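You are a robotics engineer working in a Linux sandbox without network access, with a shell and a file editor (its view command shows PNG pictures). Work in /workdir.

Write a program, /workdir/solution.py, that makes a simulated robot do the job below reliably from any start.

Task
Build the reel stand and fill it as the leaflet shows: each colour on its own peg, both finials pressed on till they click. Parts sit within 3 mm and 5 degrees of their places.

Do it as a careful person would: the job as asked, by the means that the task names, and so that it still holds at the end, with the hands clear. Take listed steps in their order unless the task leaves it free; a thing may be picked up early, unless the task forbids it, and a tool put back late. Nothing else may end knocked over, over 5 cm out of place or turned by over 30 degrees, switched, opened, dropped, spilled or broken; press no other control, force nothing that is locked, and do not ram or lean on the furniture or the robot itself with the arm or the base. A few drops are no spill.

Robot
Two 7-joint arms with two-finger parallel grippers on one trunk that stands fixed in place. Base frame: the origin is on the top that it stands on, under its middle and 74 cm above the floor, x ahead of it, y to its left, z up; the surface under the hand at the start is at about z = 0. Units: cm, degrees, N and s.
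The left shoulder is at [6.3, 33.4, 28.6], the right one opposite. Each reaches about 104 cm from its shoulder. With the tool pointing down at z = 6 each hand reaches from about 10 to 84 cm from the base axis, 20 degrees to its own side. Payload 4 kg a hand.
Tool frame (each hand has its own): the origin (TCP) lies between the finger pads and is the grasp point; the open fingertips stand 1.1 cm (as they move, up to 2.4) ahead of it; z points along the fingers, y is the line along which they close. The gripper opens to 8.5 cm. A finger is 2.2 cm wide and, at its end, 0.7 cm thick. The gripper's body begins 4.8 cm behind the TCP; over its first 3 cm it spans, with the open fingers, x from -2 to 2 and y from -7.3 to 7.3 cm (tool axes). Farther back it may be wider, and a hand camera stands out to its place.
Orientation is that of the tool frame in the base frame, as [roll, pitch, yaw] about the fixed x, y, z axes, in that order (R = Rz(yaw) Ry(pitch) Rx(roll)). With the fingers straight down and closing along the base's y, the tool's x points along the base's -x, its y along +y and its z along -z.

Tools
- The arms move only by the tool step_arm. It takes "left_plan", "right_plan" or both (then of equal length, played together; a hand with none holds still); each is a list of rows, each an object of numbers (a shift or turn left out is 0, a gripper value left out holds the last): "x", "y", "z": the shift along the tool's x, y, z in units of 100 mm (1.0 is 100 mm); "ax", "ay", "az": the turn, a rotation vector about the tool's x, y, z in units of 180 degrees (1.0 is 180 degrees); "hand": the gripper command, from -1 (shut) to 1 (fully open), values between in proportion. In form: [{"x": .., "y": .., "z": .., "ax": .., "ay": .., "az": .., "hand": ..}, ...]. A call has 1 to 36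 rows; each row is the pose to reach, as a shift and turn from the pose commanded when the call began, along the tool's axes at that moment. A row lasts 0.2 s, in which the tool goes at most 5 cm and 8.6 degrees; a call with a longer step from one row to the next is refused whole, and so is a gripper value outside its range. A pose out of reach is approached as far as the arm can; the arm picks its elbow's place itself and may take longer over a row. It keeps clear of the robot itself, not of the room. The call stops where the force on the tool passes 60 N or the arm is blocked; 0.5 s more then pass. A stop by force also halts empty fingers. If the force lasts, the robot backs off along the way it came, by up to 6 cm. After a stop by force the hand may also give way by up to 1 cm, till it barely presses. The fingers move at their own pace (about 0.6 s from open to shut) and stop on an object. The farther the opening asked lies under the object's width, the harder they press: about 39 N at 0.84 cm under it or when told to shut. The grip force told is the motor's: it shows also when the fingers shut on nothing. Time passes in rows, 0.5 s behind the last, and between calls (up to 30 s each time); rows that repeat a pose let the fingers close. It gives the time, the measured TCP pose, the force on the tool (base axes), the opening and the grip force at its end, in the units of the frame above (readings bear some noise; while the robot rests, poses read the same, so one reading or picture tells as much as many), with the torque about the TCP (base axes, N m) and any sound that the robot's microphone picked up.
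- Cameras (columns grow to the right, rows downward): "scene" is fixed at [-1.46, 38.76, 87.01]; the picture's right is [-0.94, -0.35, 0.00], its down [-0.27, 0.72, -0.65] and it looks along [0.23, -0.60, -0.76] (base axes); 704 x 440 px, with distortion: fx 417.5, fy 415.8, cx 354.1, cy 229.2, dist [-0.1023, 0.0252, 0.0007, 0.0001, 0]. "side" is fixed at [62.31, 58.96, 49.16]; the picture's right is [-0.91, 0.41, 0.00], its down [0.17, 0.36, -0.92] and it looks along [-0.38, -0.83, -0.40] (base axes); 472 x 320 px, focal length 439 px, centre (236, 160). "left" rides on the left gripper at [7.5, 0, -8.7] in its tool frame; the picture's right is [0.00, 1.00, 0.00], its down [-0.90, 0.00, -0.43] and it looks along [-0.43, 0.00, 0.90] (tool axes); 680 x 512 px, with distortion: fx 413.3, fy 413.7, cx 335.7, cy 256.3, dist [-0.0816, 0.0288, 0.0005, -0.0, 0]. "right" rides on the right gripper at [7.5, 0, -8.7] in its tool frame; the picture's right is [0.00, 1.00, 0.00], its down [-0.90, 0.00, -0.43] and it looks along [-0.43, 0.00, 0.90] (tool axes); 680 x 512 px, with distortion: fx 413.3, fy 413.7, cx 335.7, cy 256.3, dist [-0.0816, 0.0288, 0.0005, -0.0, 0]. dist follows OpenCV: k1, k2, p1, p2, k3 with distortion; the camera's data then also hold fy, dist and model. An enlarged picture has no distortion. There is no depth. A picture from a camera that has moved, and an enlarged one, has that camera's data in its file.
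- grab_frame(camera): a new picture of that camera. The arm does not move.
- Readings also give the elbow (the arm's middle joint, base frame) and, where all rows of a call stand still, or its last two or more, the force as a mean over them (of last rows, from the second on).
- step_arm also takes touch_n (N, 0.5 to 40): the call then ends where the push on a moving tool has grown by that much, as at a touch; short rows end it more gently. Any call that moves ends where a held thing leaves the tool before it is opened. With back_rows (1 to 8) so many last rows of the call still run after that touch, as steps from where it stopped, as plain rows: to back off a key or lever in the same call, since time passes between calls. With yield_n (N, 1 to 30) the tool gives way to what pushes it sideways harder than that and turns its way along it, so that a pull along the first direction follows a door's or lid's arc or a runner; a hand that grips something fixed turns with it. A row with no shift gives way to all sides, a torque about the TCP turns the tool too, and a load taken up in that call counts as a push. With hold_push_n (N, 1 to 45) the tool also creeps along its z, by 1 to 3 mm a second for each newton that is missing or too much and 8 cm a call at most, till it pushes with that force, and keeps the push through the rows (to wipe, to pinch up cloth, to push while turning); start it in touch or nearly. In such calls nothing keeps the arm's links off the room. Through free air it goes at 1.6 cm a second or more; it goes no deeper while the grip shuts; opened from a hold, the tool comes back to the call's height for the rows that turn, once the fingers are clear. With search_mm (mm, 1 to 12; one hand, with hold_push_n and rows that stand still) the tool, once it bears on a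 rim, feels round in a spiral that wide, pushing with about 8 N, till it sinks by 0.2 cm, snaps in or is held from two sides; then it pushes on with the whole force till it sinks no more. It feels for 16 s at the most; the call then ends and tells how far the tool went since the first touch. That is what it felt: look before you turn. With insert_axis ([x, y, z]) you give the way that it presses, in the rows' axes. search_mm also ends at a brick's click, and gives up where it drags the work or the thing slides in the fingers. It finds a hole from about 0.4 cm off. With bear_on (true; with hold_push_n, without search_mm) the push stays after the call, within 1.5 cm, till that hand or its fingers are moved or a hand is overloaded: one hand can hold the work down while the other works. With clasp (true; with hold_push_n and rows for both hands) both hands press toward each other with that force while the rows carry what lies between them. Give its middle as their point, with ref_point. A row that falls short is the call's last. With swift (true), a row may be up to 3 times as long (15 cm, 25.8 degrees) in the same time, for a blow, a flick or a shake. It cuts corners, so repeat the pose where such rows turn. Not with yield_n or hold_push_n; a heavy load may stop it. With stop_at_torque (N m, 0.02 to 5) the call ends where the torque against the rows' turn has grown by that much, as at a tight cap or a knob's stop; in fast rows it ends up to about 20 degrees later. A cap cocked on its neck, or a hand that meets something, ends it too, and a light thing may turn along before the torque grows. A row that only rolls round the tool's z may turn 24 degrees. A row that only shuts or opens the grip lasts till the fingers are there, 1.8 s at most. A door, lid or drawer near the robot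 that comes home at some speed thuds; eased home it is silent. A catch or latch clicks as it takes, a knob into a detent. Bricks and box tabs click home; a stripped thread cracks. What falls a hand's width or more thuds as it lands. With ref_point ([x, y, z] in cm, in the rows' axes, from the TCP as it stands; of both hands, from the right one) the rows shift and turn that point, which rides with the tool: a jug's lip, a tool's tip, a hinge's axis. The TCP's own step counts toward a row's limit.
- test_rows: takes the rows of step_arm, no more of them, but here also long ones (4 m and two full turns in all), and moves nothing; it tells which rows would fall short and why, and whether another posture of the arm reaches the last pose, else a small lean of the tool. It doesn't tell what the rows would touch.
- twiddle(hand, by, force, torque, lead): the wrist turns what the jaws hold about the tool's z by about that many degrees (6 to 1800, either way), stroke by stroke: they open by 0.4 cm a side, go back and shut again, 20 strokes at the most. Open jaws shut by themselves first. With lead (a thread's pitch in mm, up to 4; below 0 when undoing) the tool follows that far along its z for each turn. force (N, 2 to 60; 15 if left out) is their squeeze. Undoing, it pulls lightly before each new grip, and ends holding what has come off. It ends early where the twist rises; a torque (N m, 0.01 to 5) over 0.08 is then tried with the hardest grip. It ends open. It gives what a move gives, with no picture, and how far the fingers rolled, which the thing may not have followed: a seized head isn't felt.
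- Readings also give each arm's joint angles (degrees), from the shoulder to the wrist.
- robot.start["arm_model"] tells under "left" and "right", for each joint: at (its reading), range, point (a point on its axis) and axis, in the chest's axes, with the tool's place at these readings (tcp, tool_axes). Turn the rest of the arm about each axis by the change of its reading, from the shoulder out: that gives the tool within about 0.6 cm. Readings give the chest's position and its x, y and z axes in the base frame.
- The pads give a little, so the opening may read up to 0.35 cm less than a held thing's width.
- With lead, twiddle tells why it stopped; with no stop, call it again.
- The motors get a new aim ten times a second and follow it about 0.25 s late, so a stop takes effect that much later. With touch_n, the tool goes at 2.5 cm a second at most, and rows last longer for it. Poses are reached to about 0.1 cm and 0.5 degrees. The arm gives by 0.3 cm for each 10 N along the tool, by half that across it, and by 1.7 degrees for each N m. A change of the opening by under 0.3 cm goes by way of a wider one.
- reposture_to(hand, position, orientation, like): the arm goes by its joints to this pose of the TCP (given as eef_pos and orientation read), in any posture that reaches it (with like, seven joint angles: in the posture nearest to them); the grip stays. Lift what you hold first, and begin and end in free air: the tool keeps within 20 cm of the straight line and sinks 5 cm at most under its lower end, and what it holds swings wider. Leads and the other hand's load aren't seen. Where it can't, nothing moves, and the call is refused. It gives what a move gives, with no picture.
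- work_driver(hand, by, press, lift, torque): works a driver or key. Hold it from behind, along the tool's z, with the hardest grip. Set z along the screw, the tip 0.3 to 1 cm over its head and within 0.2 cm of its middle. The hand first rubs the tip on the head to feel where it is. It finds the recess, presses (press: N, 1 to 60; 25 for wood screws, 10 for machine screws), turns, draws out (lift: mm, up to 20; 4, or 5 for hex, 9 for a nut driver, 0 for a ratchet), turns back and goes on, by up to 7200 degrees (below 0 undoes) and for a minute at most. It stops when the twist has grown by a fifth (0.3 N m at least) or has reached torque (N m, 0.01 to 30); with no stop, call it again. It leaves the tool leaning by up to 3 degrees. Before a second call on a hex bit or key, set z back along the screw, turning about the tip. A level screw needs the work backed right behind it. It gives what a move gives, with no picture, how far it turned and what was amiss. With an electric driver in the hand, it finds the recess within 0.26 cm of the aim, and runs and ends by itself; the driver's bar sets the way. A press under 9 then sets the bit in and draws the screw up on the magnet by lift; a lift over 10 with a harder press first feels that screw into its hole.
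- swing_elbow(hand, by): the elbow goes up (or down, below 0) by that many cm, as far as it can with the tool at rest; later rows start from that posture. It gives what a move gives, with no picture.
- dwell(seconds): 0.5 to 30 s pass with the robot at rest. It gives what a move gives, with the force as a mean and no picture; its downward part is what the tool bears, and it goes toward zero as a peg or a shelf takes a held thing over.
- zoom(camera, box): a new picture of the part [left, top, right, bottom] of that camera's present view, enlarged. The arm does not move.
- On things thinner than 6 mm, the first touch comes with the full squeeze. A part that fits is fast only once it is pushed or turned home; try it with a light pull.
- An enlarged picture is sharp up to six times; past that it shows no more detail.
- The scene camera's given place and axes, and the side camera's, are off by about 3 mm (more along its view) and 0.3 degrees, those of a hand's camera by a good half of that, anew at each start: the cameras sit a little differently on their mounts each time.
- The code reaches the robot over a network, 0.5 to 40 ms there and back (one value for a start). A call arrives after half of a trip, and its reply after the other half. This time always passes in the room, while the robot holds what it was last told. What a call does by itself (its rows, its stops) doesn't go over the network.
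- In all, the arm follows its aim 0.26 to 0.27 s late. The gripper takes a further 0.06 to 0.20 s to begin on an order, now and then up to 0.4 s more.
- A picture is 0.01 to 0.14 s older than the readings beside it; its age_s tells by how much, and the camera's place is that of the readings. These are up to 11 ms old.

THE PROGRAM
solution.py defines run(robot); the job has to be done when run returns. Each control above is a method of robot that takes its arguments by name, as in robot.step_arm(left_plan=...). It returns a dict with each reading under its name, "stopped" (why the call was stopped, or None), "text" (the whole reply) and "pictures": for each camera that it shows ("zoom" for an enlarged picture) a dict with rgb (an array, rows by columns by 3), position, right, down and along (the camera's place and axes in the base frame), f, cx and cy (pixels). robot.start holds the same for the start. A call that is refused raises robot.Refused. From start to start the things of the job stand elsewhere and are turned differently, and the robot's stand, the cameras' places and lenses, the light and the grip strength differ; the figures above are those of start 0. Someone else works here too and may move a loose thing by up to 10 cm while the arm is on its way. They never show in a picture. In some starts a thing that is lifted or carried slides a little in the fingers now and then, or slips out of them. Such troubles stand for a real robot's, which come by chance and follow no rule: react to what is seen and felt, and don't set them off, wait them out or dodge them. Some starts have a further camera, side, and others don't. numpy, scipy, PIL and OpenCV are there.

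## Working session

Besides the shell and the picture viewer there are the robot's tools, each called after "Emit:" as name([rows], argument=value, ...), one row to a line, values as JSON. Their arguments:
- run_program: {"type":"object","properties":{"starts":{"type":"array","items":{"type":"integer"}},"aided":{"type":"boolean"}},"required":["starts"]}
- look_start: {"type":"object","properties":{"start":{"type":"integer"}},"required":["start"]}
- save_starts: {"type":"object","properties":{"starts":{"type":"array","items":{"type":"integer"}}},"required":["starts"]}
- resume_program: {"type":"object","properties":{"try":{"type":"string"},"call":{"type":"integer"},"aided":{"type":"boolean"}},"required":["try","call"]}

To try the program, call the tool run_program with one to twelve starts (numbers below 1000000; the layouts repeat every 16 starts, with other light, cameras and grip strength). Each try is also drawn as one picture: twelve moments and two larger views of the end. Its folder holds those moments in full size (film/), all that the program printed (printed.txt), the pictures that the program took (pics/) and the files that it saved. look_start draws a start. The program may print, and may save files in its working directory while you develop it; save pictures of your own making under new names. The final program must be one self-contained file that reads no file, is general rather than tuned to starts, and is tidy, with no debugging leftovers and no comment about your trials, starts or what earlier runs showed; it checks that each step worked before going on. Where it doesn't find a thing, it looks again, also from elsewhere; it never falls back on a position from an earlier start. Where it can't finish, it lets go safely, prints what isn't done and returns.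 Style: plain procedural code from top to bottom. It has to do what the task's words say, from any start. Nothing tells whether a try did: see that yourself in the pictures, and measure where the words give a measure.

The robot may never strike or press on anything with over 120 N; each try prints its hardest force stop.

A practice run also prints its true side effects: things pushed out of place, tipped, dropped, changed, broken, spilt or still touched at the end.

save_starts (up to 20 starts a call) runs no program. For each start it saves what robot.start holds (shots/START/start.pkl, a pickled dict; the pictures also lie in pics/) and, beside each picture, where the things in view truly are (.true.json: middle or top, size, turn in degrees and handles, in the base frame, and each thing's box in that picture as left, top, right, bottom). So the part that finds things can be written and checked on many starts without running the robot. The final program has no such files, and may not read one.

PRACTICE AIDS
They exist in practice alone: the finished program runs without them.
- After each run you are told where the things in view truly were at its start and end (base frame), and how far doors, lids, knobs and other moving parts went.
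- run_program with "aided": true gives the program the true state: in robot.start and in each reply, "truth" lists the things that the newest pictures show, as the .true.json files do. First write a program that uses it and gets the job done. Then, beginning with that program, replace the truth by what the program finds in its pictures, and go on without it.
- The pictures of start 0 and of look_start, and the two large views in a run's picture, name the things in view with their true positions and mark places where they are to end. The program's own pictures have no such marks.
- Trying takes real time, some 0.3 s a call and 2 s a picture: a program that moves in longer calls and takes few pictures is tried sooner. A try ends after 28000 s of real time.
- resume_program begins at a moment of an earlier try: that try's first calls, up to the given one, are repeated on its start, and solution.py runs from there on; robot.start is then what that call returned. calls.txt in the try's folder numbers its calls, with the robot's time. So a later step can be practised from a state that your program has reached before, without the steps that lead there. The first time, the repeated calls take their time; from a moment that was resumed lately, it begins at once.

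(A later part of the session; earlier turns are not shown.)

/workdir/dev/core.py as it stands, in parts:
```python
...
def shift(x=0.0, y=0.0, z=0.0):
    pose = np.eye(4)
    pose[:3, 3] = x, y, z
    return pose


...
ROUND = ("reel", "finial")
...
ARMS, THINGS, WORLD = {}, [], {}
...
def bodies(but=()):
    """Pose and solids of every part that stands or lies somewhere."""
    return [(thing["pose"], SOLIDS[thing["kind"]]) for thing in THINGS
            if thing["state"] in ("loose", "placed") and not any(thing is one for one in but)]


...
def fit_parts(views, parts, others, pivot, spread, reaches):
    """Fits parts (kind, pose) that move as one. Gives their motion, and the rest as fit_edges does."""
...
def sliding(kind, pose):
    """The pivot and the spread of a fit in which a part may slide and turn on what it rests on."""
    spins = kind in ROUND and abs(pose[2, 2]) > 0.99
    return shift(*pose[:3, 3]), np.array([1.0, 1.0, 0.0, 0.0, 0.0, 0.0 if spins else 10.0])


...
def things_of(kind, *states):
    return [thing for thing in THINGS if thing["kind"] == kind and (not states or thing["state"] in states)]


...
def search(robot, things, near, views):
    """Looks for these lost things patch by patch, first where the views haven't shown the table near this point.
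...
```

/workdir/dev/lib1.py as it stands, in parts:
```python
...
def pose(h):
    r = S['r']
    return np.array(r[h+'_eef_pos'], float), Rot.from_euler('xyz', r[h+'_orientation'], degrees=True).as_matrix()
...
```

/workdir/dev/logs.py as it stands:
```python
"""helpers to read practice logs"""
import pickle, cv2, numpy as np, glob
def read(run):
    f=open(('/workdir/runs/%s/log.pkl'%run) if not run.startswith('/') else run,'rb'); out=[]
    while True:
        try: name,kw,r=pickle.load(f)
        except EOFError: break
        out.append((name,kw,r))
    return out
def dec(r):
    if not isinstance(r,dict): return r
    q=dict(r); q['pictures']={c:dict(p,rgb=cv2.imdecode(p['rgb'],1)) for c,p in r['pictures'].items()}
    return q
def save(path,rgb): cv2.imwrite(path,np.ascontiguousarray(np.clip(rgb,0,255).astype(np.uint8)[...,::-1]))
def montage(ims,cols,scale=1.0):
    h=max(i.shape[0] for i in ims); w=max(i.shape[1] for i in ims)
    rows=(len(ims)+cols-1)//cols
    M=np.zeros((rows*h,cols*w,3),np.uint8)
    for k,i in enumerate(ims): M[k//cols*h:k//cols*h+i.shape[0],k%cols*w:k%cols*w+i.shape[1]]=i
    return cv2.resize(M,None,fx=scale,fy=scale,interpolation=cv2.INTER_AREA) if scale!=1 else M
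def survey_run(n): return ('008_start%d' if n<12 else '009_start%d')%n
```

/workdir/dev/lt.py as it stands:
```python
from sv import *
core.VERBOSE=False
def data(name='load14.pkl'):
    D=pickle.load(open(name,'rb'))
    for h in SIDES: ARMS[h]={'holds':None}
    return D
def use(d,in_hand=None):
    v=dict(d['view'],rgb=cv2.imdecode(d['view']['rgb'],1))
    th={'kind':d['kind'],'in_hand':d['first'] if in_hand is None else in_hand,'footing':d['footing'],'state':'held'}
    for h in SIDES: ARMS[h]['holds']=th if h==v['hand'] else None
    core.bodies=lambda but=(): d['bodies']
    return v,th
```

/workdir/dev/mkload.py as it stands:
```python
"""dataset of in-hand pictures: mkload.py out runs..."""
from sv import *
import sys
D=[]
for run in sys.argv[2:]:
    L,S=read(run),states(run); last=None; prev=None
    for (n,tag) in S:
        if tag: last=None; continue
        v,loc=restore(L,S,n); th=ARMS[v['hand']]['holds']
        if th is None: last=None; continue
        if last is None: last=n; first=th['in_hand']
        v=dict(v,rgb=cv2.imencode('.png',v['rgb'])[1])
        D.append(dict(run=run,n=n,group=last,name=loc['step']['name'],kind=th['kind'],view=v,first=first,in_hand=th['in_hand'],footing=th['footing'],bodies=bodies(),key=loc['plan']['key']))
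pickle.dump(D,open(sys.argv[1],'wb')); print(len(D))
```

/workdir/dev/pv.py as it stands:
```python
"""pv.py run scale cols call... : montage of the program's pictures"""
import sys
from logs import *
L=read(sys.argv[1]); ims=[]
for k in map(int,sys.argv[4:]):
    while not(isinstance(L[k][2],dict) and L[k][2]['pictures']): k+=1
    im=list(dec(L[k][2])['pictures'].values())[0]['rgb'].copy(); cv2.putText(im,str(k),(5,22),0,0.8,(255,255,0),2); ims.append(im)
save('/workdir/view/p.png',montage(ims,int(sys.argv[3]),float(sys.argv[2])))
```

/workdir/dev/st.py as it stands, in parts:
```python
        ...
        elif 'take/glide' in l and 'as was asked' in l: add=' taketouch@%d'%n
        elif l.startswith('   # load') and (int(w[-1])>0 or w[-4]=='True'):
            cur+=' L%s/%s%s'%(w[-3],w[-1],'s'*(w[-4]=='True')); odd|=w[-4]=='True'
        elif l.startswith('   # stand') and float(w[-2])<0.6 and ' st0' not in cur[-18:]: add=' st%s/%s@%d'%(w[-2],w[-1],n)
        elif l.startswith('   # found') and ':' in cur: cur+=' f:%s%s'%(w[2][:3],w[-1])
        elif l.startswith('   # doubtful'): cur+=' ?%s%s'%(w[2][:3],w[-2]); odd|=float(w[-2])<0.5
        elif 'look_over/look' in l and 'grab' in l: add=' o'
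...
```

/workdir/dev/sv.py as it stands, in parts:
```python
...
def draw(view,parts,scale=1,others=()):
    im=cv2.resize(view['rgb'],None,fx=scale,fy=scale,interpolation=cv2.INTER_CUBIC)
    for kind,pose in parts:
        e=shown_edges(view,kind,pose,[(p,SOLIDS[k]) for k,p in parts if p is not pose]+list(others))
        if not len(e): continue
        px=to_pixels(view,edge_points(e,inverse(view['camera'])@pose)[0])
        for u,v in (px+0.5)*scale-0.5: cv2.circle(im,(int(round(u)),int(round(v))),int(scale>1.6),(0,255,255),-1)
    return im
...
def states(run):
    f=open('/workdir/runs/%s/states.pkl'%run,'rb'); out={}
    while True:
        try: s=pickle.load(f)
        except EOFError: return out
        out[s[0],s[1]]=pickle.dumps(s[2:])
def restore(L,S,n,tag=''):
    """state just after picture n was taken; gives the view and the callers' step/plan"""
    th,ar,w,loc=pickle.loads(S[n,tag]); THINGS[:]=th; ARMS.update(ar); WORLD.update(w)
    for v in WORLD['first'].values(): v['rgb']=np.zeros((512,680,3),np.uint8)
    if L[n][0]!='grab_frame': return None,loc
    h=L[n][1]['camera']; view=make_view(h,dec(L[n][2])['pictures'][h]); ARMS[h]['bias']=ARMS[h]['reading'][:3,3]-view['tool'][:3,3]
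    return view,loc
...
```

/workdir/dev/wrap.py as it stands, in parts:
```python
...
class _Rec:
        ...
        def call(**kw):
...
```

Emit:
run_program(starts=[5,6,8,9,11,12], aided=true)

```text
start 5: the program ran to its end; ended at 2543 s after 1621 calls; force stops 0; side effects: none; picture: runs/015_start5/film.png
truly, at the start (base frame, cm): reel stand base middle [29.2, 4.4, 0.9], turned -94.0 degrees; stepped cheek middle [28.1, -12.8, 8.4], turned -86.0 degrees; stepped cheek middle [28.2, -18.5, 8.4], turned -91.0 degrees; peg rail middle [27.7, 21.6, 2.2], turned 0.0 degrees; peg rail middle [31.5, 29.2, 2.2], turned 5.0 degrees; peg rail middle [30.5, 37.6, 2.2], turned 3.0 degrees; white thread reel middle [47.9, -37.2, 2.2], turned 51.0 degrees; grey thread reel middle [43.2, -12.7, 2.2], turned 93.0 degrees; brown thread reel middle [23.9, -29.2, 2.2], turned 44.0 degrees; black thread reel middle [57.0, -31.6, 2.2], turned 141.0 degrees; teal thread reel middle [54.5, -20.2, 2.2], turned 143.0 degrees; blue thread reel middle [30.9, -24.1, 2.2], turned 92.0 degrees; purple thread reel middle [13.7, -26.1, 2.2], turned 61.0 degrees; pink thread reel middle [11.9, -3.6, 2.2], turned 144.0 degrees; red thread reel middle [12.2, -12.2, 2.2], turned -14.0 degrees; orange thread reel middle [30.6, -35.0, 2.2], turned 137.0 degrees
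truly, at the end (base frame, cm): reel stand base middle [29.2, 4.4, 0.9], turned -94.0 degrees; stepped cheek middle [30.0, 14.8, 9.4], turned -94.0 degrees; stepped cheek middle [28.5, -6.1, 9.4], turned -94.0 degrees; peg rail middle [33.3, 4.0, 10.8], turned -94.0 degrees; peg rail middle [23.3, 4.8, 5.8], turned -94.0 degrees; peg rail middle [28.3, 4.4, 8.3], turned -94.0 degrees; white thread reel middle [23.8, 11.7, 7.0], turned 150.0 degrees; grey thread reel middle [23.5, 7.2, 7.0], turned -166.0 degrees; brown thread reel middle [23.1, 2.5, 7.0], turned 145.0 degrees; black thread reel middle [22.8, -2.0, 7.0], turned -154.0 degrees; teal thread reel middle [28.8, 11.2, 9.5], turned -176.0 degrees; blue thread reel middle [28.5, 6.6, 9.5], turned 178.0 degrees; purple thread reel middle [28.1, 2.1, 9.5], turned -93.0 degrees; pink thread reel middle [27.8, -2.6, 9.5], turned 49.0 degrees; red thread reel middle [33.8, 10.8, 12.0], turned 57.0 degrees; orange thread reel middle [33.5, 6.3, 12.0], turned 135.0 degrees
A part slipped out of the left hand at the step: bottom rail.
A part slipped out of the left hand at the step: bottom rail.
A part slipped out of the left hand at the step: yellow reel.
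A part slipped out of the left hand at the step: top bar.
The reel stand is built and filled.
real 2994 s, cpu 567 s

start 6: the program ran to its end; ended at 2282 s after 1486 calls; force stops 0; side effects: none; picture: runs/015_start6/film.png
truly, at the start (base frame, cm): reel stand base middle [26.7, -31.1, 0.9], turned 92.0 degrees; stepped cheek middle [32.9, -47.5, 8.4], turned -90.0 degrees; stepped cheek middle [28.3, -52.8, 8.4], turned -100.0 degrees; peg rail middle [25.3, -10.2, 2.2], turned 2.0 degrees; peg rail middle [36.9, -3.7, 2.2], turned 4.0 degrees; peg rail middle [29.1, 4.6, 2.2], turned 10.0 degrees; white thread reel middle [16.8, -60.1, 2.2], turned 94.0 degrees; grey thread reel middle [11.9, -64.7, 2.2], turned -66.0 degrees; brown thread reel middle [48.9, -30.1, 2.2], turned 16.0 degrees; black thread reel middle [56.9, -61.4, 2.2], turned -108.0 degrees; teal thread reel middle [51.4, -62.0, 2.2], turned 16.0 degrees; blue thread reel middle [33.7, -76.3, 2.2], turned -71.0 degrees; purple thread reel middle [32.6, -59.2, 2.2], turned -128.0 degrees; pink thread reel middle [40.9, -60.9, 2.2], turned 101.0 degrees; red thread reel middle [5.1, -65.9, 2.2], turned 66.0 degrees; orange thread reel middle [26.0, -62.7, 2.2], turned 85.0 degrees
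truly, at the end (base frame, cm): reel stand base middle [26.8, -31.1, 0.9], turned 92.0 degrees; stepped cheek middle [26.5, -20.6, 9.4], turned 92.0 degrees; stepped cheek middle [27.1, -41.6, 9.4], turned 92.0 degrees; peg rail middle [22.9, -31.3, 10.8], turned -88.0 degrees; peg rail middle [27.8, -31.0, 8.3], turned 92.0 degrees; peg rail middle [32.9, -30.9, 5.8], turned 92.0 degrees; white thread reel middle [33.1, -37.8, 7.0], turned 170.0 degrees; grey thread reel middle [32.9, -33.2, 7.0], turned -21.0 degrees; brown thread reel middle [32.7, -28.6, 7.0], turned 2.0 degrees; black thread reel middle [32.6, -24.0, 7.0], turned -30.0 degrees; teal thread reel middle [28.1, -37.9, 9.5], turned 151.0 degrees; blue thread reel middle [27.8, -33.3, 9.5], turned 145.0 degrees; purple thread reel middle [27.8, -28.7, 9.5], turned 173.0 degrees; pink thread reel middle [27.6, -24.2, 9.5], turned -167.0 degrees; red thread reel middle [23.0, -38.2, 12.0], turned 173.0 degrees; orange thread reel middle [22.9, -33.5, 12.0], turned 117.0 degrees
A part slipped out of the right hand at the step: left cheek.
A part slipped out of the right hand at the step: teal reel.
A part slipped out of the right hand at the step: blue reel.
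A part slipped out of the right hand at the step: top bar.
A part slipped out of the right hand at the step: top bar.
A part slipped out of the right hand at the step: left finial.
A part slipped out of the right hand at the step: left finial.
A part slipped out of the right hand at the step: right finial.
The reel stand is built and filled.
real 2433 s, cpu 316 s

start 8: the program ran to its end; ended at 1249 s after 814 calls; force stops 0; side effects: none; picture: runs/015_start8/film.png
truly, at the start (base frame, cm): reel stand base middle [25.0, 8.1, 0.9], turned -167.0 degrees; stepped cheek middle [31.1, -10.0, 8.4], turned -101.0 degrees; stepped cheek middle [30.5, -16.7, 8.4], turned -90.0 degrees; peg rail middle [29.5, 24.5, 2.2], turned 1.0 degrees; peg rail middle [34.8, 31.2, 2.2], turned -1.0 degrees; peg rail middle [37.5, 38.0, 2.2], turned 1.0 degrees; white thread reel middle [41.5, -23.9, 2.2], turned -87.0 degrees; grey thread reel middle [39.3, -38.9, 2.2], turned -40.0 degrees; brown thread reel middle [47.1, -25.4, 2.2], turned -73.0 degrees; black thread reel middle [9.8, -14.9, 2.2], turned 11.0 degrees; teal thread reel middle [18.3, -31.2, 2.2], turned -79.0 degrees; blue thread reel middle [15.4, -23.4, 2.2], turned -168.0 degrees; purple thread reel middle [63.4, -27.4, 2.2], turned 62.0 degrees; pink thread reel middle [28.8, -37.5, 2.2], turned 135.0 degrees; red thread reel middle [19.1, -37.2, 2.2], turned -162.0 degrees; orange thread reel middle [31.5, -26.2, 2.2], turned 146.0 degrees
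truly, at the end (base frame, cm): reel stand base middle [25.1, 8.1, 0.9], turned -167.0 degrees; stepped cheek middle [35.3, 10.6, 9.4], turned -167.0 degrees; stepped cheek middle [14.9, 5.8, 9.4], turned -167.0 degrees; peg rail middle [23.8, 14.0, 5.8], turned 13.0 degrees; peg rail middle [24.9, 9.2, 8.3], turned -167.0 degrees; peg rail middle [26.1, 4.3, 10.8], turned 13.0 degrees; white thread reel middle [47.0, 16.8, 1.4], turned 173.0 degrees; grey thread reel middle [39.3, -38.9, 2.2], turned -40.0 degrees; brown thread reel middle [47.1, -25.4, 2.2], turned -73.0 degrees; black thread reel middle [9.8, -14.9, 2.2], turned 11.0 degrees; teal thread reel middle [31.6, 10.8, 9.5], turned -170.0 degrees; blue thread reel middle [27.2, 9.7, 9.5], turned -110.0 degrees; purple thread reel middle [22.7, 8.7, 9.5], turned -15.0 degrees; pink thread reel middle [18.2, 7.7, 9.5], turned 118.0 degrees; red thread reel middle [32.8, 5.7, 12.0], turned -14.0 degrees; orange thread reel middle [28.3, 4.7, 12.0], turned -171.0 degrees
A part slipped out of the right hand at the step: right cheek.
A part slipped out of the left hand at the step: white reel.
Not done: white reel, grey reel, brown reel, black reel, top bar, left finial, right finial.
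real 1068 s, cpu 117 s

start 9: the program ran to its end; ended at 1498 s after 1031 calls; force stops 0; side effects: none; picture: runs/015_start9/film.png
truly, at the start (base frame, cm): reel stand base middle [28.9, 1.2, 0.9], turned -3.0 degrees; stepped cheek middle [32.8, -11.9, 8.4], turned -87.0 degrees; stepped cheek middle [29.2, -16.3, 8.4], turned -93.0 degrees; peg rail middle [22.7, 20.4, 2.2], turned 175.0 degrees; peg rail middle [31.8, 29.6, 2.2], turned -4.0 degrees; peg rail middle [28.5, 38.1, 2.2], turned -170.0 degrees; white thread reel middle [24.3, -27.1, 2.2], turned 44.0 degrees; grey thread reel middle [18.6, -31.5, 2.2], turned 121.0 degrees; brown thread reel middle [35.6, -33.8, 2.2], turned -88.0 degrees; black thread reel middle [58.6, -19.7, 2.2], turned 129.0 degrees; teal thread reel middle [44.4, -22.8, 2.2], turned 37.0 degrees; blue thread reel middle [38.9, -27.5, 2.2], turned 21.0 degrees; purple thread reel middle [48.0, -12.6, 2.2], turned -139.0 degrees; pink thread reel middle [52.7, -19.2, 2.2], turned -53.0 degrees; red thread reel middle [15.9, -41.3, 2.2], turned 128.0 degrees; orange thread reel middle [35.1, -40.1, 2.2], turned 179.0 degrees
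truly, at the end (base frame, cm): reel stand base middle [28.9, 1.3, 0.9], turned -3.0 degrees; stepped cheek middle [39.4, 0.7, 9.4], turned -3.0 degrees; stepped cheek middle [18.4, 1.8, 9.4], turned -3.0 degrees; peg rail middle [29.1, 5.3, 10.8], turned 177.0 degrees; peg rail middle [28.6, -4.8, 5.8], turned -3.0 degrees; peg rail middle [28.9, 0.2, 8.3], turned 177.0 degrees; white thread reel middle [21.8, -4.4, 7.0], turned 56.0 degrees; grey thread reel middle [26.3, -4.7, 7.0], turned -32.0 degrees; brown thread reel middle [30.9, -4.9, 7.0], turned -123.0 degrees; black thread reel middle [35.6, -5.1, 7.0], turned 156.0 degrees; teal thread reel middle [22.0, 0.6, 9.5], turned 49.0 degrees; blue thread reel middle [26.6, 0.3, 9.5], turned 18.0 degrees; purple thread reel middle [31.2, 0.0, 9.5], turned -158.0 degrees; pink thread reel middle [35.9, -0.2, 9.5], turned -56.0 degrees; red thread reel middle [22.3, 5.6, 12.0], turned 111.0 degrees; orange thread reel middle [26.8, 5.4, 12.0], turned 116.0 degrees
A part slipped out of the right hand at the step: right cheek.
A part slipped out of the left hand at the step: brown reel.
A part slipped out of the left hand at the step: left finial.
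Not done: right finial.
real 1418 s, cpu 135 s

start 11: the program ran to its end; ended at 2136 s after 1342 calls; force stops 0; side effects: none; picture: runs/015_start11/film.png
truly, at the start (base frame, cm): reel stand base middle [26.1, -0.5, 0.9], turned -86.0 degrees; stepped cheek middle [23.1, -18.0, 8.4], turned -92.0 degrees; stepped cheek middle [25.5, -21.7, 8.4], turned -90.0 degrees; peg rail middle [27.8, 18.1, 2.2], turned 6.0 degrees; peg rail middle [28.0, 25.6, 2.2], turned 0.0 degrees; peg rail middle [30.0, 32.3, 2.2], turned 4.0 degrees; white thread reel middle [41.9, -21.0, 2.2], turned 149.0 degrees; grey thread reel middle [41.5, -29.0, 2.2], turned -144.0 degrees; brown thread reel middle [27.2, -50.2, 2.2], turned 67.0 degrees; black thread reel middle [7.9, -15.6, 2.2], turned 6.0 degrees; teal thread reel middle [26.6, -31.8, 2.2], turned -53.0 degrees; blue thread reel middle [1.9, -43.2, 2.2], turned -80.0 degrees; purple thread reel middle [32.6, -26.8, 2.2], turned 28.0 degrees; pink thread reel middle [2.7, -18.0, 2.2], turned 164.0 degrees; red thread reel middle [12.3, -24.6, 2.2], turned -43.0 degrees; orange thread reel middle [10.5, -8.9, 2.2], turned -59.0 degrees
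truly, at the end (base frame, cm): reel stand base middle [26.1, -0.5, 0.9], turned -86.0 degrees; stepped cheek middle [25.3, 9.9, 9.4], turned -86.0 degrees; stepped cheek middle [26.8, -11.0, 9.4], turned -86.0 degrees; peg rail middle [30.0, -0.3, 10.8], turned -86.0 degrees; peg rail middle [25.0, -0.6, 8.3], turned -86.0 degrees; peg rail middle [20.1, -1.0, 5.8], turned -86.0 degrees; white thread reel middle [19.7, 5.9, 7.0], turned 168.0 degrees; grey thread reel middle [20.0, 1.3, 7.0], turned -110.0 degrees; brown thread reel middle [20.2, -3.2, 7.0], turned 175.0 degrees; black thread reel middle [20.5, -7.8, 7.0], turned 85.0 degrees; teal thread reel middle [24.5, 6.2, 9.5], turned -4.0 degrees; blue thread reel middle [24.9, 1.7, 9.5], turned -128.0 degrees; purple thread reel middle [25.1, -3.0, 9.5], turned -59.0 degrees; pink thread reel middle [25.5, -7.5, 9.5], turned -116.0 degrees; red thread reel middle [29.6, 6.5, 12.0], turned -159.0 degrees; orange thread reel middle [29.9, 2.0, 12.0], turned 50.0 degrees
A part slipped out of the right hand at the step: left cheek.
A part slipped out of the left hand at the step: left cheek.
A part slipped out of the left hand at the step: left cheek.
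A part slipped out of the left hand at the step: top rail.
A part slipped out of the left hand at the step: green reel.
The reel stand is built and filled.
real 2641 s, cpu 445 s

start 12: the program ran to its end; ended at 1679 s after 1042 calls; force stops 0; side effects: none; picture: runs/015_start12/film.png
truly, at the start (base frame, cm): reel stand base middle [24.9, 10.9, 0.9], turned -86.0 degrees; stepped cheek middle [27.2, -6.0, 8.4], turned -89.0 degrees; stepped cheek middle [28.0, -11.0, 8.4], turned -82.0 degrees; peg rail middle [24.2, 29.1, 2.2], turned 2.0 degrees; peg rail middle [23.8, 37.4, 2.2], turned -1.0 degrees; peg rail middle [26.4, 45.3, 2.2], turned 167.0 degrees; white thread reel middle [10.3, -6.0, 2.2], turned -114.0 degrees; grey thread reel middle [28.5, -23.0, 2.2], turned 94.0 degrees; brown thread reel middle [21.7, -36.5, 2.2], turned -2.0 degrees; black thread reel middle [5.3, 10.9, 2.2], turned 155.0 degrees; teal thread reel middle [28.0, -28.1, 2.2], turned -27.0 degrees; blue thread reel middle [44.3, -12.4, 2.2], turned -110.0 degrees; purple thread reel middle [35.8, -32.3, 2.2], turned -2.0 degrees; pink thread reel middle [34.3, -17.3, 2.2], turned 158.0 degrees; red thread reel middle [24.9, -17.2, 2.2], turned -166.0 degrees; yellow thread reel middle [43.4, -25.8, 2.2], turned -7.0 degrees
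truly, at the end (base frame, cm): reel stand base middle [24.9, 10.8, 0.9], turned -86.0 degrees; stepped cheek middle [24.1, 21.3, 9.4], turned -86.0 degrees; stepped cheek middle [25.7, 0.4, 9.4], turned -86.0 degrees; peg rail middle [28.9, 11.2, 10.8], turned 94.0 degrees; peg rail middle [23.9, 10.8, 8.3], turned -86.0 degrees; peg rail middle [18.9, 10.4, 5.8], turned 94.0 degrees; white thread reel middle [10.3, -6.0, 2.2], turned -114.0 degrees; grey thread reel middle [28.5, -23.0, 2.2], turned 94.0 degrees; brown thread reel middle [21.7, -36.5, 2.2], turned -2.0 degrees; black thread reel middle [5.3, 10.9, 2.2], turned 155.0 degrees; teal thread reel middle [23.4, 17.7, 9.5], turned -112.0 degrees; blue thread reel middle [23.6, 13.0, 9.5], turned -91.0 degrees; purple thread reel middle [24.0, 8.4, 9.5], turned 62.0 degrees; pink thread reel middle [20.1, 1.9, 6.2], turned -66.0 degrees; red thread reel middle [28.4, 18.1, 12.0], turned -11.0 degrees; orange thread reel middle [28.7, 13.4, 12.0], turned 162.0 degrees
A part slipped out of the left hand at the step: middle rail.
A part slipped out of the right hand at the step: top rail.
A part slipped out of the left hand at the step: yellow reel.
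A part slipped out of the left hand at the step: pink reel.
Not done: pink reel, white reel, grey reel, brown reel, black reel, top bar, left finial, right finial.
real 1807 s, cpu 345 s
```

```bash
cd /workdir/dev && python3 - <<'E'
s=open('st.py').read()
s=s.replace("""        elif l.startswith('   # load') and (int(w[-1])>0 or w[-4]=='True'):
            cur+=' L%s/%s%s'%(w[-3],w[-1],'s'*(w[-4]=='True')); odd|=w[-4]=='True'""","""        elif l.startswith('   # load'):
            v=[float(x) for x in re.search(r'\\[(.*)\\]',l).group(1).split()]; d=sum(x*x for x in v[:3])**.5; a=sum(x*x for x in v[3:])**.5
            if d>.12 or a>1.5 or float(w[-3])<.55: add=' L%s>%s(%.2f,%.0f)@%d'%(w[-5],w[-3],d,a,n)""")
s=s.replace("elif l.startswith('   # found') and ':' in cur:","elif l.startswith('   # found') and ':' in cur and w[2]!='leaflet':").replace("elif l.startswith('   # doubtful'):","elif l.startswith('   # doubtful') and w[2]!='leaflet':")
open('st.py','w').write(s)
E
python3 st.py 015_start5 015_start6 015_start8 015_start9 015_start11 015_start12 | cut -c1-250 | sed 's/0\././g'
```

```text
== 015_start5
 o o o o o o o o o
165 bottom rai r0: L.57>.68(.15,1)@191 L.18>.62(.51,13)@200 <-3.48 1.77> L.21>.63(.37,4)@205 L.12>.60(.18,13)@214 <-3.57 1.80> L.05>.52(.68,13)@228 <-3.26 1.98> L.47>.50(.06,0)@233 L.50>.50(.00,0)@237 L.20>.45(.28,1)@242 <1.02
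302 shift rai l0 (24,13,4.7|-.2,.0,1.0)>(15,-20|1): SLIP@316 o o o st.32/608@340 f:rai.71
340 shift rai l37 (22,12,3.9|-.1,.5,.8)>(28,-18|1):
370 bottom rai l0: DROP@387 thud o o o f:rai.73
414 shift rai l0 (25,0,4.0|-.2,.0,1.0)>(40,-24|1): ?ree.64 f:ree.30
624 yellow ree l1: ?ree.65 f:ree.32 noway ?ree.71 f:ree.32
650 yellow ree l2: noway
677 yellow ree l1: ?ree.72 f:ree.32 noway ?ree.66 f:ree.32
704 yellow ree l2: noway
731 yellow ree l1: ?ree.69 f:ree.33 noway ?ree.71 f:ree.35
758 yellow ree l2: noway SLIP@777 o o o ?ree.68 f:ree.61 f:ree.65
825 shift ree l12 (45,-39,1.6|-1.0,.0,.0)>(42,-33|1): ?ree.69 L.54>.60(.52,0)@849 ?ree.63 f:ree.46
856 yellow ree l1: noway ?ree.71 f:ree.37
881 yellow ree l2: noway ?ree.71 f:ree.53
981 teal ree l1: L.53>.60(.22,1)@1005 L.52>.52(.00,0)@1009 L.43>.52(.22,1)@1014 <-.08 -.03> S.09/.80/122
1128 white ree l3: L.17>.72(.23,0)@1154 <-.05 -.03> S-.08/.91/102
1244 black ree l3: L.20>.68(.06,2)@1272 <-.02 .03> S.12/.81/112
1285 top bar l1: DROP@1304 o o o o o o f:bar.82
1403 shift bar r58 (44,8,.8|.0,1.0,.0)>(47,15|0):
1439 shift bar r2 (47,15,12.0|-1.0,.0,.0)>(47,15|1):
1507 left fin r0: L.74>.78(.04,4)@1542 <.01 .01 click> S-.13/.96/58
1546 right fin r0: <.04 .04 click> S.01/.94/58 o o o
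== 015_start6
 o o o o o o o o o
86 left che r16: DROP@99 thud o o o f:che.80
206 bottom rai r0: L.37>.74(.16,5)@229 <.03 .09> S-.02/.89/287
413 yellow ree r2: L.25>.73(.28,1)@434 <-.02 -.01> S.08/.81/156
447 green ree r2: ?ree.00 f:ree.73
494 teal ree r1: DROP@512 o o o f:ree.64
538 shift ree r10 (47,-54,1.5|-1.0,-.0,.0)>(47,-54|1):
603 blue ree r1: SLIP@619 o o o st.00/0@644 f:ree.85
906 top bar r0: DROP@922 o o o f:bar.86
976 shift bar r0 (21,-30,14.2|.0,.0,1.0)>(12,-15|1): L.18>.85(.04,2)@998
1005 top bar r0: SLIP@1020 thud o o o f:bar.77
1065 top bar r0: L.05>.79(.17,6)@1105 <-.08 -.05> S.15/1.00/104
1118 left fin r0: DROP@1138 thud o o o f:fin.85
1165 shift fin r30 (40,-63,1.0|-1.0,.0,.1)>(40,-63|1):
1180 shift fin r16 (40,-63,1.0|-1.0,.0,.1)>(43,-64|0): o o o st.00/0@1222 f:fin.83
1222 shift fin r25 (42,-59,2.8|-.5,.1,-.9)>(43,-62|0):
1253 shift fin r18 (44,-62,.9|-1.0,.0,.1)>(44,-62|1): L.19>.62(.23,9)@1276
1283 left fin r0: L.66>.86(.03,8)@1304 L.83>.87(.04,2)@1313 <-.11 -.11 click> S-.18/.96/58
1317 right fin r2: DROP@1334 thud o o o f:fin.86
1360 right fin r1: L.72>.77(.07,3)@1398 L.73>.83(.06,4)@1403 <-.10 -.10 click> S-.20/.97/58 o o o
== 015_start8
 o o o o o o o o o
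94 left che r0: <.15 .52> <-.03 -.02> S.11/.96/201
137 right che r0: DROP@155 o o o f:che.84
355 red ree l2: noway*2
618 pink ree l1: noway ?ree.70 f:ree.42
644 pink ree l2: noway
679 pink ree l1: ?ree.66 f:ree.31 noway ?ree.69 f:ree.42
746 white ree l0: DROP@768 thud o o o f:ree.53
== 015_start9
 o o o o o o o o o
103 left che r0: L.55>.64(.13,2)@146 <-.44 .05> S.01/.93/203
150 right che r0: DROP@171 o o o f:che.74
377 red ree l3: noway*2
377 red ree l5: noway*2
718 brown ree l1: DROP@736 o o o f:ree.69
784 shift ree l25 (31,-10,1.4|-1.0,-.0,.0)>(28,-19|1):
922 left fin l0: DROP@937 o o o f:fin.54
985 left fin l1: L.77>.81(.01,4)@1013 <.08 .08 click> S.21/.80/71
== 015_start11
 o o o o o o o o o
92 left che r9: o o o f:che.78
153 shift che l0 (26,12,1.9|.0,.0,1.0)>(50,27|1): ?ree.71 f:ree.57 DROP@169 thud o o o ?bar.62 f:che.72 f:bar.76
196 shift bar l0 (42,-2,.0|.0,.0,1.0)>(48,-38|1): DROP@212 thud o o o ?che.13 f:bar.88 f:che.76
263 shift che r61 (28,3,2.6|-1.0,-.0,.0)>(43,3|1): L.47>.62(.12,3)@302
353 right che l0: L.41>.78(.04,2)@402 <.11 .60> <-.02 .00> S.06/.83/205
500 top rai l1: DROP@521 o o o f:rai.73
548 shift rai l24 (29,4,6.5|-.4,.1,.9)>(41,13|1):
579 top rai l0: L.50>.75(.17,3)@602 <-.01 .03> S.07/.92/284
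724 green ree l3: DROP@742 thud o o o f:ree.82
867 blue ree r18: noway*2
876 blue ree r8: noway*2
876 shift ree r12 (2,-43,.0|.0,.0,1.0)>(35,-49|1): noway*2
876 shift ree r24 (2,-43,.0|.0,.0,1.0)>(35,-49|1): noway*5
911 blue ree l6: noway*2
915 blue ree l8: noway*2
915 blue ree l10: noway*2
915 blue ree l12: noway*2
915 blue ree l15: noway*2
915 blue ree l18: noway*2
915 blue ree l22: noway*2
915 blue ree l24: noway*2
915 blue ree l41: noway*2
1220 left fin r1: L.60>.70(.10,3)@1254 <.10 .10 click> S-.17/.79/58
1258 right fin r6: L.49>.66(.12,13)@1282 L.54>.76(.13,9)@1286 L.65>.72(.05,3)@1291 <1.11 1.11> feel L.59>.64(.10,6)@1295 <.00 .00 click> S-.10/.98/55 o o o
== 015_start12
 noway o o o o o o o o o
165 bottom rai r1: noway*3 o o o f:rai.90
235 bottom rai l2: ?rai.05 f:rai.67
276 middle rai l2: noway
303 middle rai l5: DROP@318 thud o o o f:rai.73
344 shift rai l40 (26,13,6.2|-.2,-.9,.3)>(29,-8|1): noway*3 o o o f:rai.72
383 shift rai l0 (25,13,5.8|-.2,-.6,.7)>(25,-11|1):
444 top rai r0: noway*3
487 top rai r1: DROP@501 thud o o o f:rai.87
629 orange ree r8: noway*2
629 orange ree r12: noway*2
629 orange ree r18: noway*2
685 yellow ree l0: DROP@709 thud o o o f:ree.71
735 shift ree l42 (36,12,1.6|-1.0,.0,.2)>(39,25|0): ?ree.57
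765 shift ree l22 (39,25,1.4|-1.0,.0,.0)>(39,28|1):
869 teal ree l0: noway*2
946 purple ree l1: noway*2
946 purple ree l2: noway*2
985 pink ree l0: DROP@1005 o o o f:ree.56
```

```bash
cd /workdir/dev && python3 tr.py 015_start5 170 206 | grep -v "genexpr" | cut -c1-150; python3 pv.py 015_start5 0.6 3 178 191 195 200 205 214
```

```text
170 t285 settle/settle r p[34.56 17.69 23.5] F[0.8 -0.7 -0.3] w6.01 g0 
171 t288 settle/settle r p[34.81 23.52 23.49] F[0.4 0.3 0.3] w6.01 g0 
172 t290 settle/settle r p[34.59 29.4 22.03] F[0.0 -1.2 0.1] w6.01 g0 
173 t292 travel r p[34.63 29.39 11.5] F[0.4 0.5 1.1] w6.01 g0 
174 t292 settle/settle r p[34.65 29.43 11.55] F[0.4 0.2 -0.5] w6.01 g0 
177 t295 take r p[34.51 29.44 11.58] F[0.6 0.6 -0.2] w6.01 g0 
178 t299 glide r p[34.55 29.44 2.78] F[-0.8 0.0 -0.4] w6.01 g0 
179 t300 settle/settle r p[34.48 29.48 2.6] F[-0.3 1.1 -1.1] w6.01 g0 
180 t301 set_opening r p[34.51 29.51 2.67] F[0.1 -0.3 0.6] w3.60 g39 
183 t304 glide r p[34.48 29.43 7.59] F[0.8 0.6 -0.8] w3.60 g39 
184 t306 travel r p[34.45 29.39 15.63] F[0.2 -0.3 0.2] w3.60 g40 
185 t308 settle/settle r p[31.26 23.29 15.62] F[-0.4 -0.5 -0.2] w3.60 g39 
186 t310 settle/settle r p[26.53 13.99 15.64] F[0.7 -0.1 -0.5] w3.60 g39 
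187 t312 settle/settle r p[23.41 7.75 15.63] F[-0.2 0.2 -0.1] w3.60 g39 
188 t313 travel r p[23.49 7.84 15.29] F[-0.3 -0.7 -0.6] w3.60 g39 
189 t314 settle/settle r p[23.46 7.8 15.3] F[0.3 0.1 -2.1] w3.60 g40 
191 # load [0.14 0. -0.06 -0.04 -0.84 0.13] 0.57 True 0.68 75 0
191 # stand [-0.02 0.03 0.05] 0.17 [0. 0.01 0.01 0.03] 0.97 190
191 # carrier [0. 0.] 0.16 0.96 109
192 t317 glide r p[23.53 7.56 9.01] F[-0.8 0.5 -0.6] w3.60 g40 
193 t318 settle/settle r p[23.44 7.63 8.48] F[-0.3 0.3 -1.0] w3.60 g40 
195 # load [-0.05 -0. 0.01 0.11 0.48 0.07] 0.66 True 0.74 75 0
195 # stand [0.03 0.01 -0.02] -0.09 [0. 0. 0.01 0.03] 0.98 121
195 # carrier [-0. 0.] 0.20 0.97 75
196 t320 settle/settle r p[23.45 7.66 7.99] F[0.4 -0.2 -0.3] w3.60 g39 
197 t321 settle/settle r p[23.43 7.69 7.77] F[0.0 -0.8 3.0] w3.60 g40 
198 t324 glide r p[23.44 7.76 6.03] F[-1.7 -0.2 4.6] w3.60 g39 
200 # load [-0.51 -0.01 0. -0.37 12.53 0.21] 0.18 True 0.62 75 0
200 # left -3.48 1.77 False
201 t329 glide r p[23.5 7.59 18.14] F[-0.5 0.4 -1.0] w3.60 g39 
202 t330 travel r p[23.5 7.59 18.15] F[0.0 0.1 -0.8] w3.60 g40 
203 t331 settle/settle r p[23.56 8.48 15.07] F[0.2 0.2 -0.5] w3.60 g39 
205 # load [0.37 0.01 -0.02 0.12 -4.32 0.02] 0.21 True 0.63 74 0
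205 # stand [-0.04 0.02 0.05] -0.11 [0. 0.01 0.01 0.03] 0.98 139
205 # carrier [0.03 -0.01] 0.07 0.98 72
206 t335 glide r p[23.56 8.01 9.03] F[0.3 -0.1 -0.5] w3.60 g39 
```

View /workdir/view/p.png

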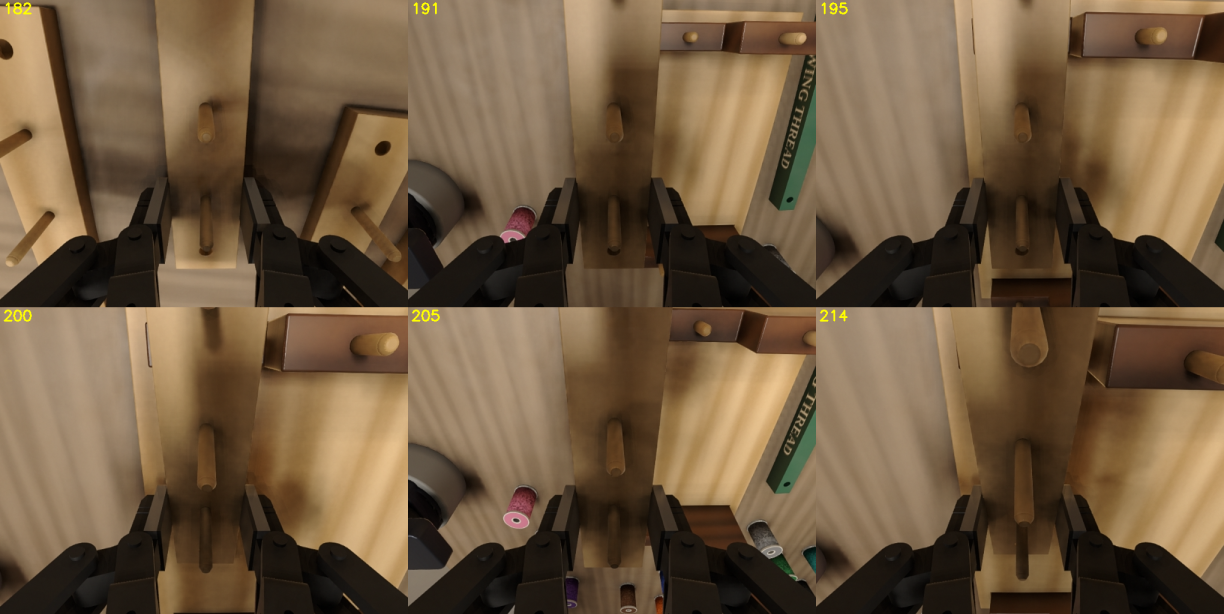

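```bash
cd /workdir/dev && cat > ov.py <<'E'
"""ov.py run scale cols call...: believed bodies over the pictures"""
from sv import *
import sys
run=sys.argv[1]; L,S=read(run),states(run); ims=[]
for n in map(int,sys.argv[4:]):
    while (n,'') not in S: n+=1
    v,loc=restore(L,S,n)
    parts=[(t['kind'],t['pose']) for t in THINGS if t['state'] in('loose','placed')]+[(a['holds']['kind'],v['tool']@a['holds']['in_hand']) for a in [ARMS[v['hand']]] if a['holds'] is not None]
    im=draw(v,parts,float(sys.argv[2])); cv2.putText(im,str(n),(5,22),0,0.7,(255,255,0),2); ims.append(im)
save('/workdir/view/p.png',montage(ims,int(sys.argv[3])))
E
python3 ov.py 015_start5 1 2 176; python3 - <<'E'
from sv import *
run='015_start5'; L,S=read(run),states(run)
for n in (164,176,182): print(n,[(t['centre'],t['yaw']) for t in L[n][2].get('truth',[]) if 'rail' in t['name']])
v,loc=restore(L,S,176)
for th in things_of('rail'):
    p,s=sliding('rail',th['pose']); m,d,sh,c=fit_parts([v],[('rail',th['pose'])],bodies([th]),p,.3*s,(.5,.25,.1)); print(th['pose'][:2,3],(m@th['pose'])[:2,3],d,sh,c)
E
```

```text
164 [([27.7, 21.6, 2.2], 0.0), ([31.5, 29.2, 2.2], 5.0), ([30.5, 37.6, 2.2], 3.0)]
176 [([27.7, 21.6, 2.2], 0.0), ([31.5, 29.2, 2.2], 5.0), ([30.5, 37.6, 2.2], 3.0)]
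182 [([27.7, 21.6, 2.2], 0.0), ([41.5, 30.2, 2.2], 6.0), ([30.5, 37.6, 2.2], 3.0)]
[30.64 37.47] [30.55 37.5 ] [0.   0.   0.   0.   0.   0.03] 0.95377594 229
[31.65 29.11] [31.57 29.16] [0.01 0.   0.   0.   0.   0.02] 0.9425335 272
[27.81 21.49] [27.75 21.53] [0.   0.   0.   0.   0.   0.02] 0.9430184 266
```

View /workdir/view/p.png

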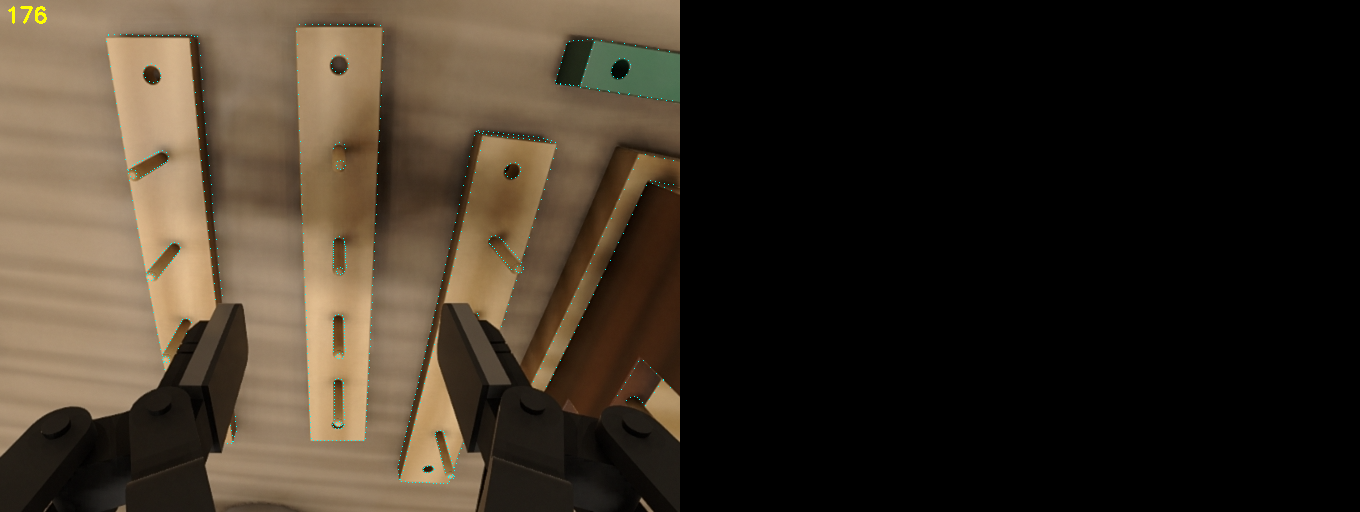

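```bash
cd /workdir/dev && python3 mkload.py load15.pkl 015_start5 015_start6 015_start8 015_start9 015_start11 015_start12 2>&1 | tail -1; sed -i "s/,footing=th\['footing'\]//" mkload.py; sed -i "s/'footing':d\['footing'\],//" lt.py; python3 mkload.py load15.pkl 015_start5 015_start6 015_start8 015_start9 015_start11 015_start12; cat > t42.py <<'E'
from lt import *
D=data('load15.pkl')
for kind in ('cheek','rail','bar','reel','finial'):
    out=[]
    for d in D:
        if d['kind']!=kind or d['n']!=d['group']: continue
        v,th=use(d); pose=v['tool']@th['in_hand']
        f=lambda p: fit_parts([v],[(kind,p)],d['bodies'],v['camera'],(0.03,0.03,0,0,0,0.1),(0.12,0.08,0.05))[2]
        s=f(pose); r=max(f(pose@(shift(y=x) if kind=='cheek' else shift(x))) for x in (-10,-7,-4.6,-3,3,4.6,7,10)) if kind not in ROUND else 0
        out.append((s,'%s:%d%s %.2f/%.2f'%(d['run'][9:],d['n'],'' if pose[2,2]>.999 and pose[2,3]<.3 else 'F',s,r)))
    print(kind,[o[1] for o in sorted(out)][:8 if kind in ROUND else 40])
E
python3 t42.py | sed 's/0\././g'
```

```text
KeyError: 'footing'
524
cheek ['6:97 .91/.38', '11:111 .91/.47', '11:292F .92/.14', '6:141 .92/.37', '9:121 .94/.40', '9:244 .94/.37', '11:165F .95/.42', '6:183 .96/.40', '5:144 .96/.37', '8:152 .96/.43', '11:385 .96/.38', '12:144 .96/.41', '12:109 .96/.38', '5:109 .97/.42', '8:112 .99/.42', '11:326 .99/.43', '9:169 .99/.43', '8:219 1.00/.42']
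rail ['5:182 .47/.96', '5:428F .86/.83', '11:516 .87/.73', '5:529 .89/.76', '5:314F .90/.89', '12:499 .91/.79', '5:353F .92/.79', '6:305 .93/.84', '12:395F .93/.91', '12:358F .94/.78', '5:383 .94/.90', '5:455 .95/.91', '5:491 .95/.84', '11:564F .95/.83', '12:180 .95/.80', '12:566 .96/.94', '11:438 .96/.83', '9:318 .96/.83', '12:473 .96/.93', '9:356 .96/.86', '8:287 .96/.94', '12:291 .97/.88', '6:254 .97/.77', '11:591 .97/.93', '9:281 .97/.86', '11:477 .98/.86', '6:219 .98/.94', '12:422 .98/.95', '8:334 .98/.95', '8:253 .99/.95', '12:252 .99/.96', '12:313 .99/.77']
bar ['9:902 .79/.66', '11:1197 .87/.65', '11:209 .89/.80', '6:990F .93/.71', '5:1302 .94/.81', '5:1422F .95/.74', '5:1487 .96/.67', '6:1015 .98/.71', '6:917 .99/.72', '6:1092 .99/.71', '5:1457F 1.00/.53']
reel ['5:1142 .58/.00', '5:839F .67/.00', '12:750F .77/.00', '11:893 .81/.00', '9:663 .86/.00', '9:796F .87/.00', '6:780 .87/.00', '12:776F .87/.00']
finial ['6:1236F .36/.00', '6:1267F .55/.00', '6:1193F .80/.00', '9:999 .82/.00', '9:935 .88/.00', '11:1235 .90/.00', '11:1274 .91/.00', '5:1560 .92/.00']
```

```bash
cd /workdir/dev && grep -h "no way" ../runs/015_start{5,8,9,11,12}/trace.txt | uniq | sed 's/  */ /g' | awk '{k=$4 $5 $6} k!=p{print} {p=k}' | cut -c1-100
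```

```text
 # no way left [ 39.45 -35.09 9.65] [33.1 1.94 20.65]
 # no way left [ 39.53 -35. 9.67] [33.2 1.39 20.66]
 # no way left [ 39.5 -34.77 9.61] [33.11 1.88 20.66]
 # no way left [ 39.6 -34.65 9.66] [33.21 1.38 20.63]
 # no way left [ 39.54 -34.46 9.65] [33.1 1.91 20.65]
 # no way left [ 39.68 -34.23 9.66] [33.19 1.41 20.63]
 # no way left [ 42.18 -32.35 9.66] [33.21 1.94 20.63]
 # no way left [ 42.04 -32.34 9.69] [33.29 1.43 20.64]
 # no way left [28.93 5.06 20.25] [ 19.24 -37.09 13.65]
 # no way left [ 28.65 -37.1 9.65] [18.31 7.94 18.16]
 # no way left [ 28.66 -36.92 9.67] [18.31 7.94 18.1 ]
 # no way left [ 28.62 -36.52 9.64] [18.29 7.9 18.12]
 # no way left [32.53 5.19 20.39] [ 16.39 -41.04 13.71]
 # no way right [ 31.98 -48. 43. ] [ 0.76 -43.53 14.45]
 # no way right [ 0.77 -43.47 10.27] [ 35.63 -48.36 10.27]
 # no way left [11.21 62.54 43. ] [ 13.13 -51.85 13.65]
 # no way right [ 46.92 -41.59 31.93] [ 35.54 -38.21 43. ]
 # no way right [21.58 28.96 7.76] [18.65 13.03 15.41]
 # no way left [27.1 37.4 7.77] [24.08 7.44 17.85]
 # no way left [29.22 13.86 12.85] [28.68 -8.24 8.9 ]
 # no way right [27.18 29.21 7.61] [28.57 14.17 20.2 ]
 # no way right [28.26 17.93 23.44] [ -0.48 -21.84 13.65]
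 # no way left [29.18 4.32 23.29] [ 27.85 -28.27 13.48]
 # no way left [23.49 13.04 20.81] [ 35.69 -32.02 13.65]
```

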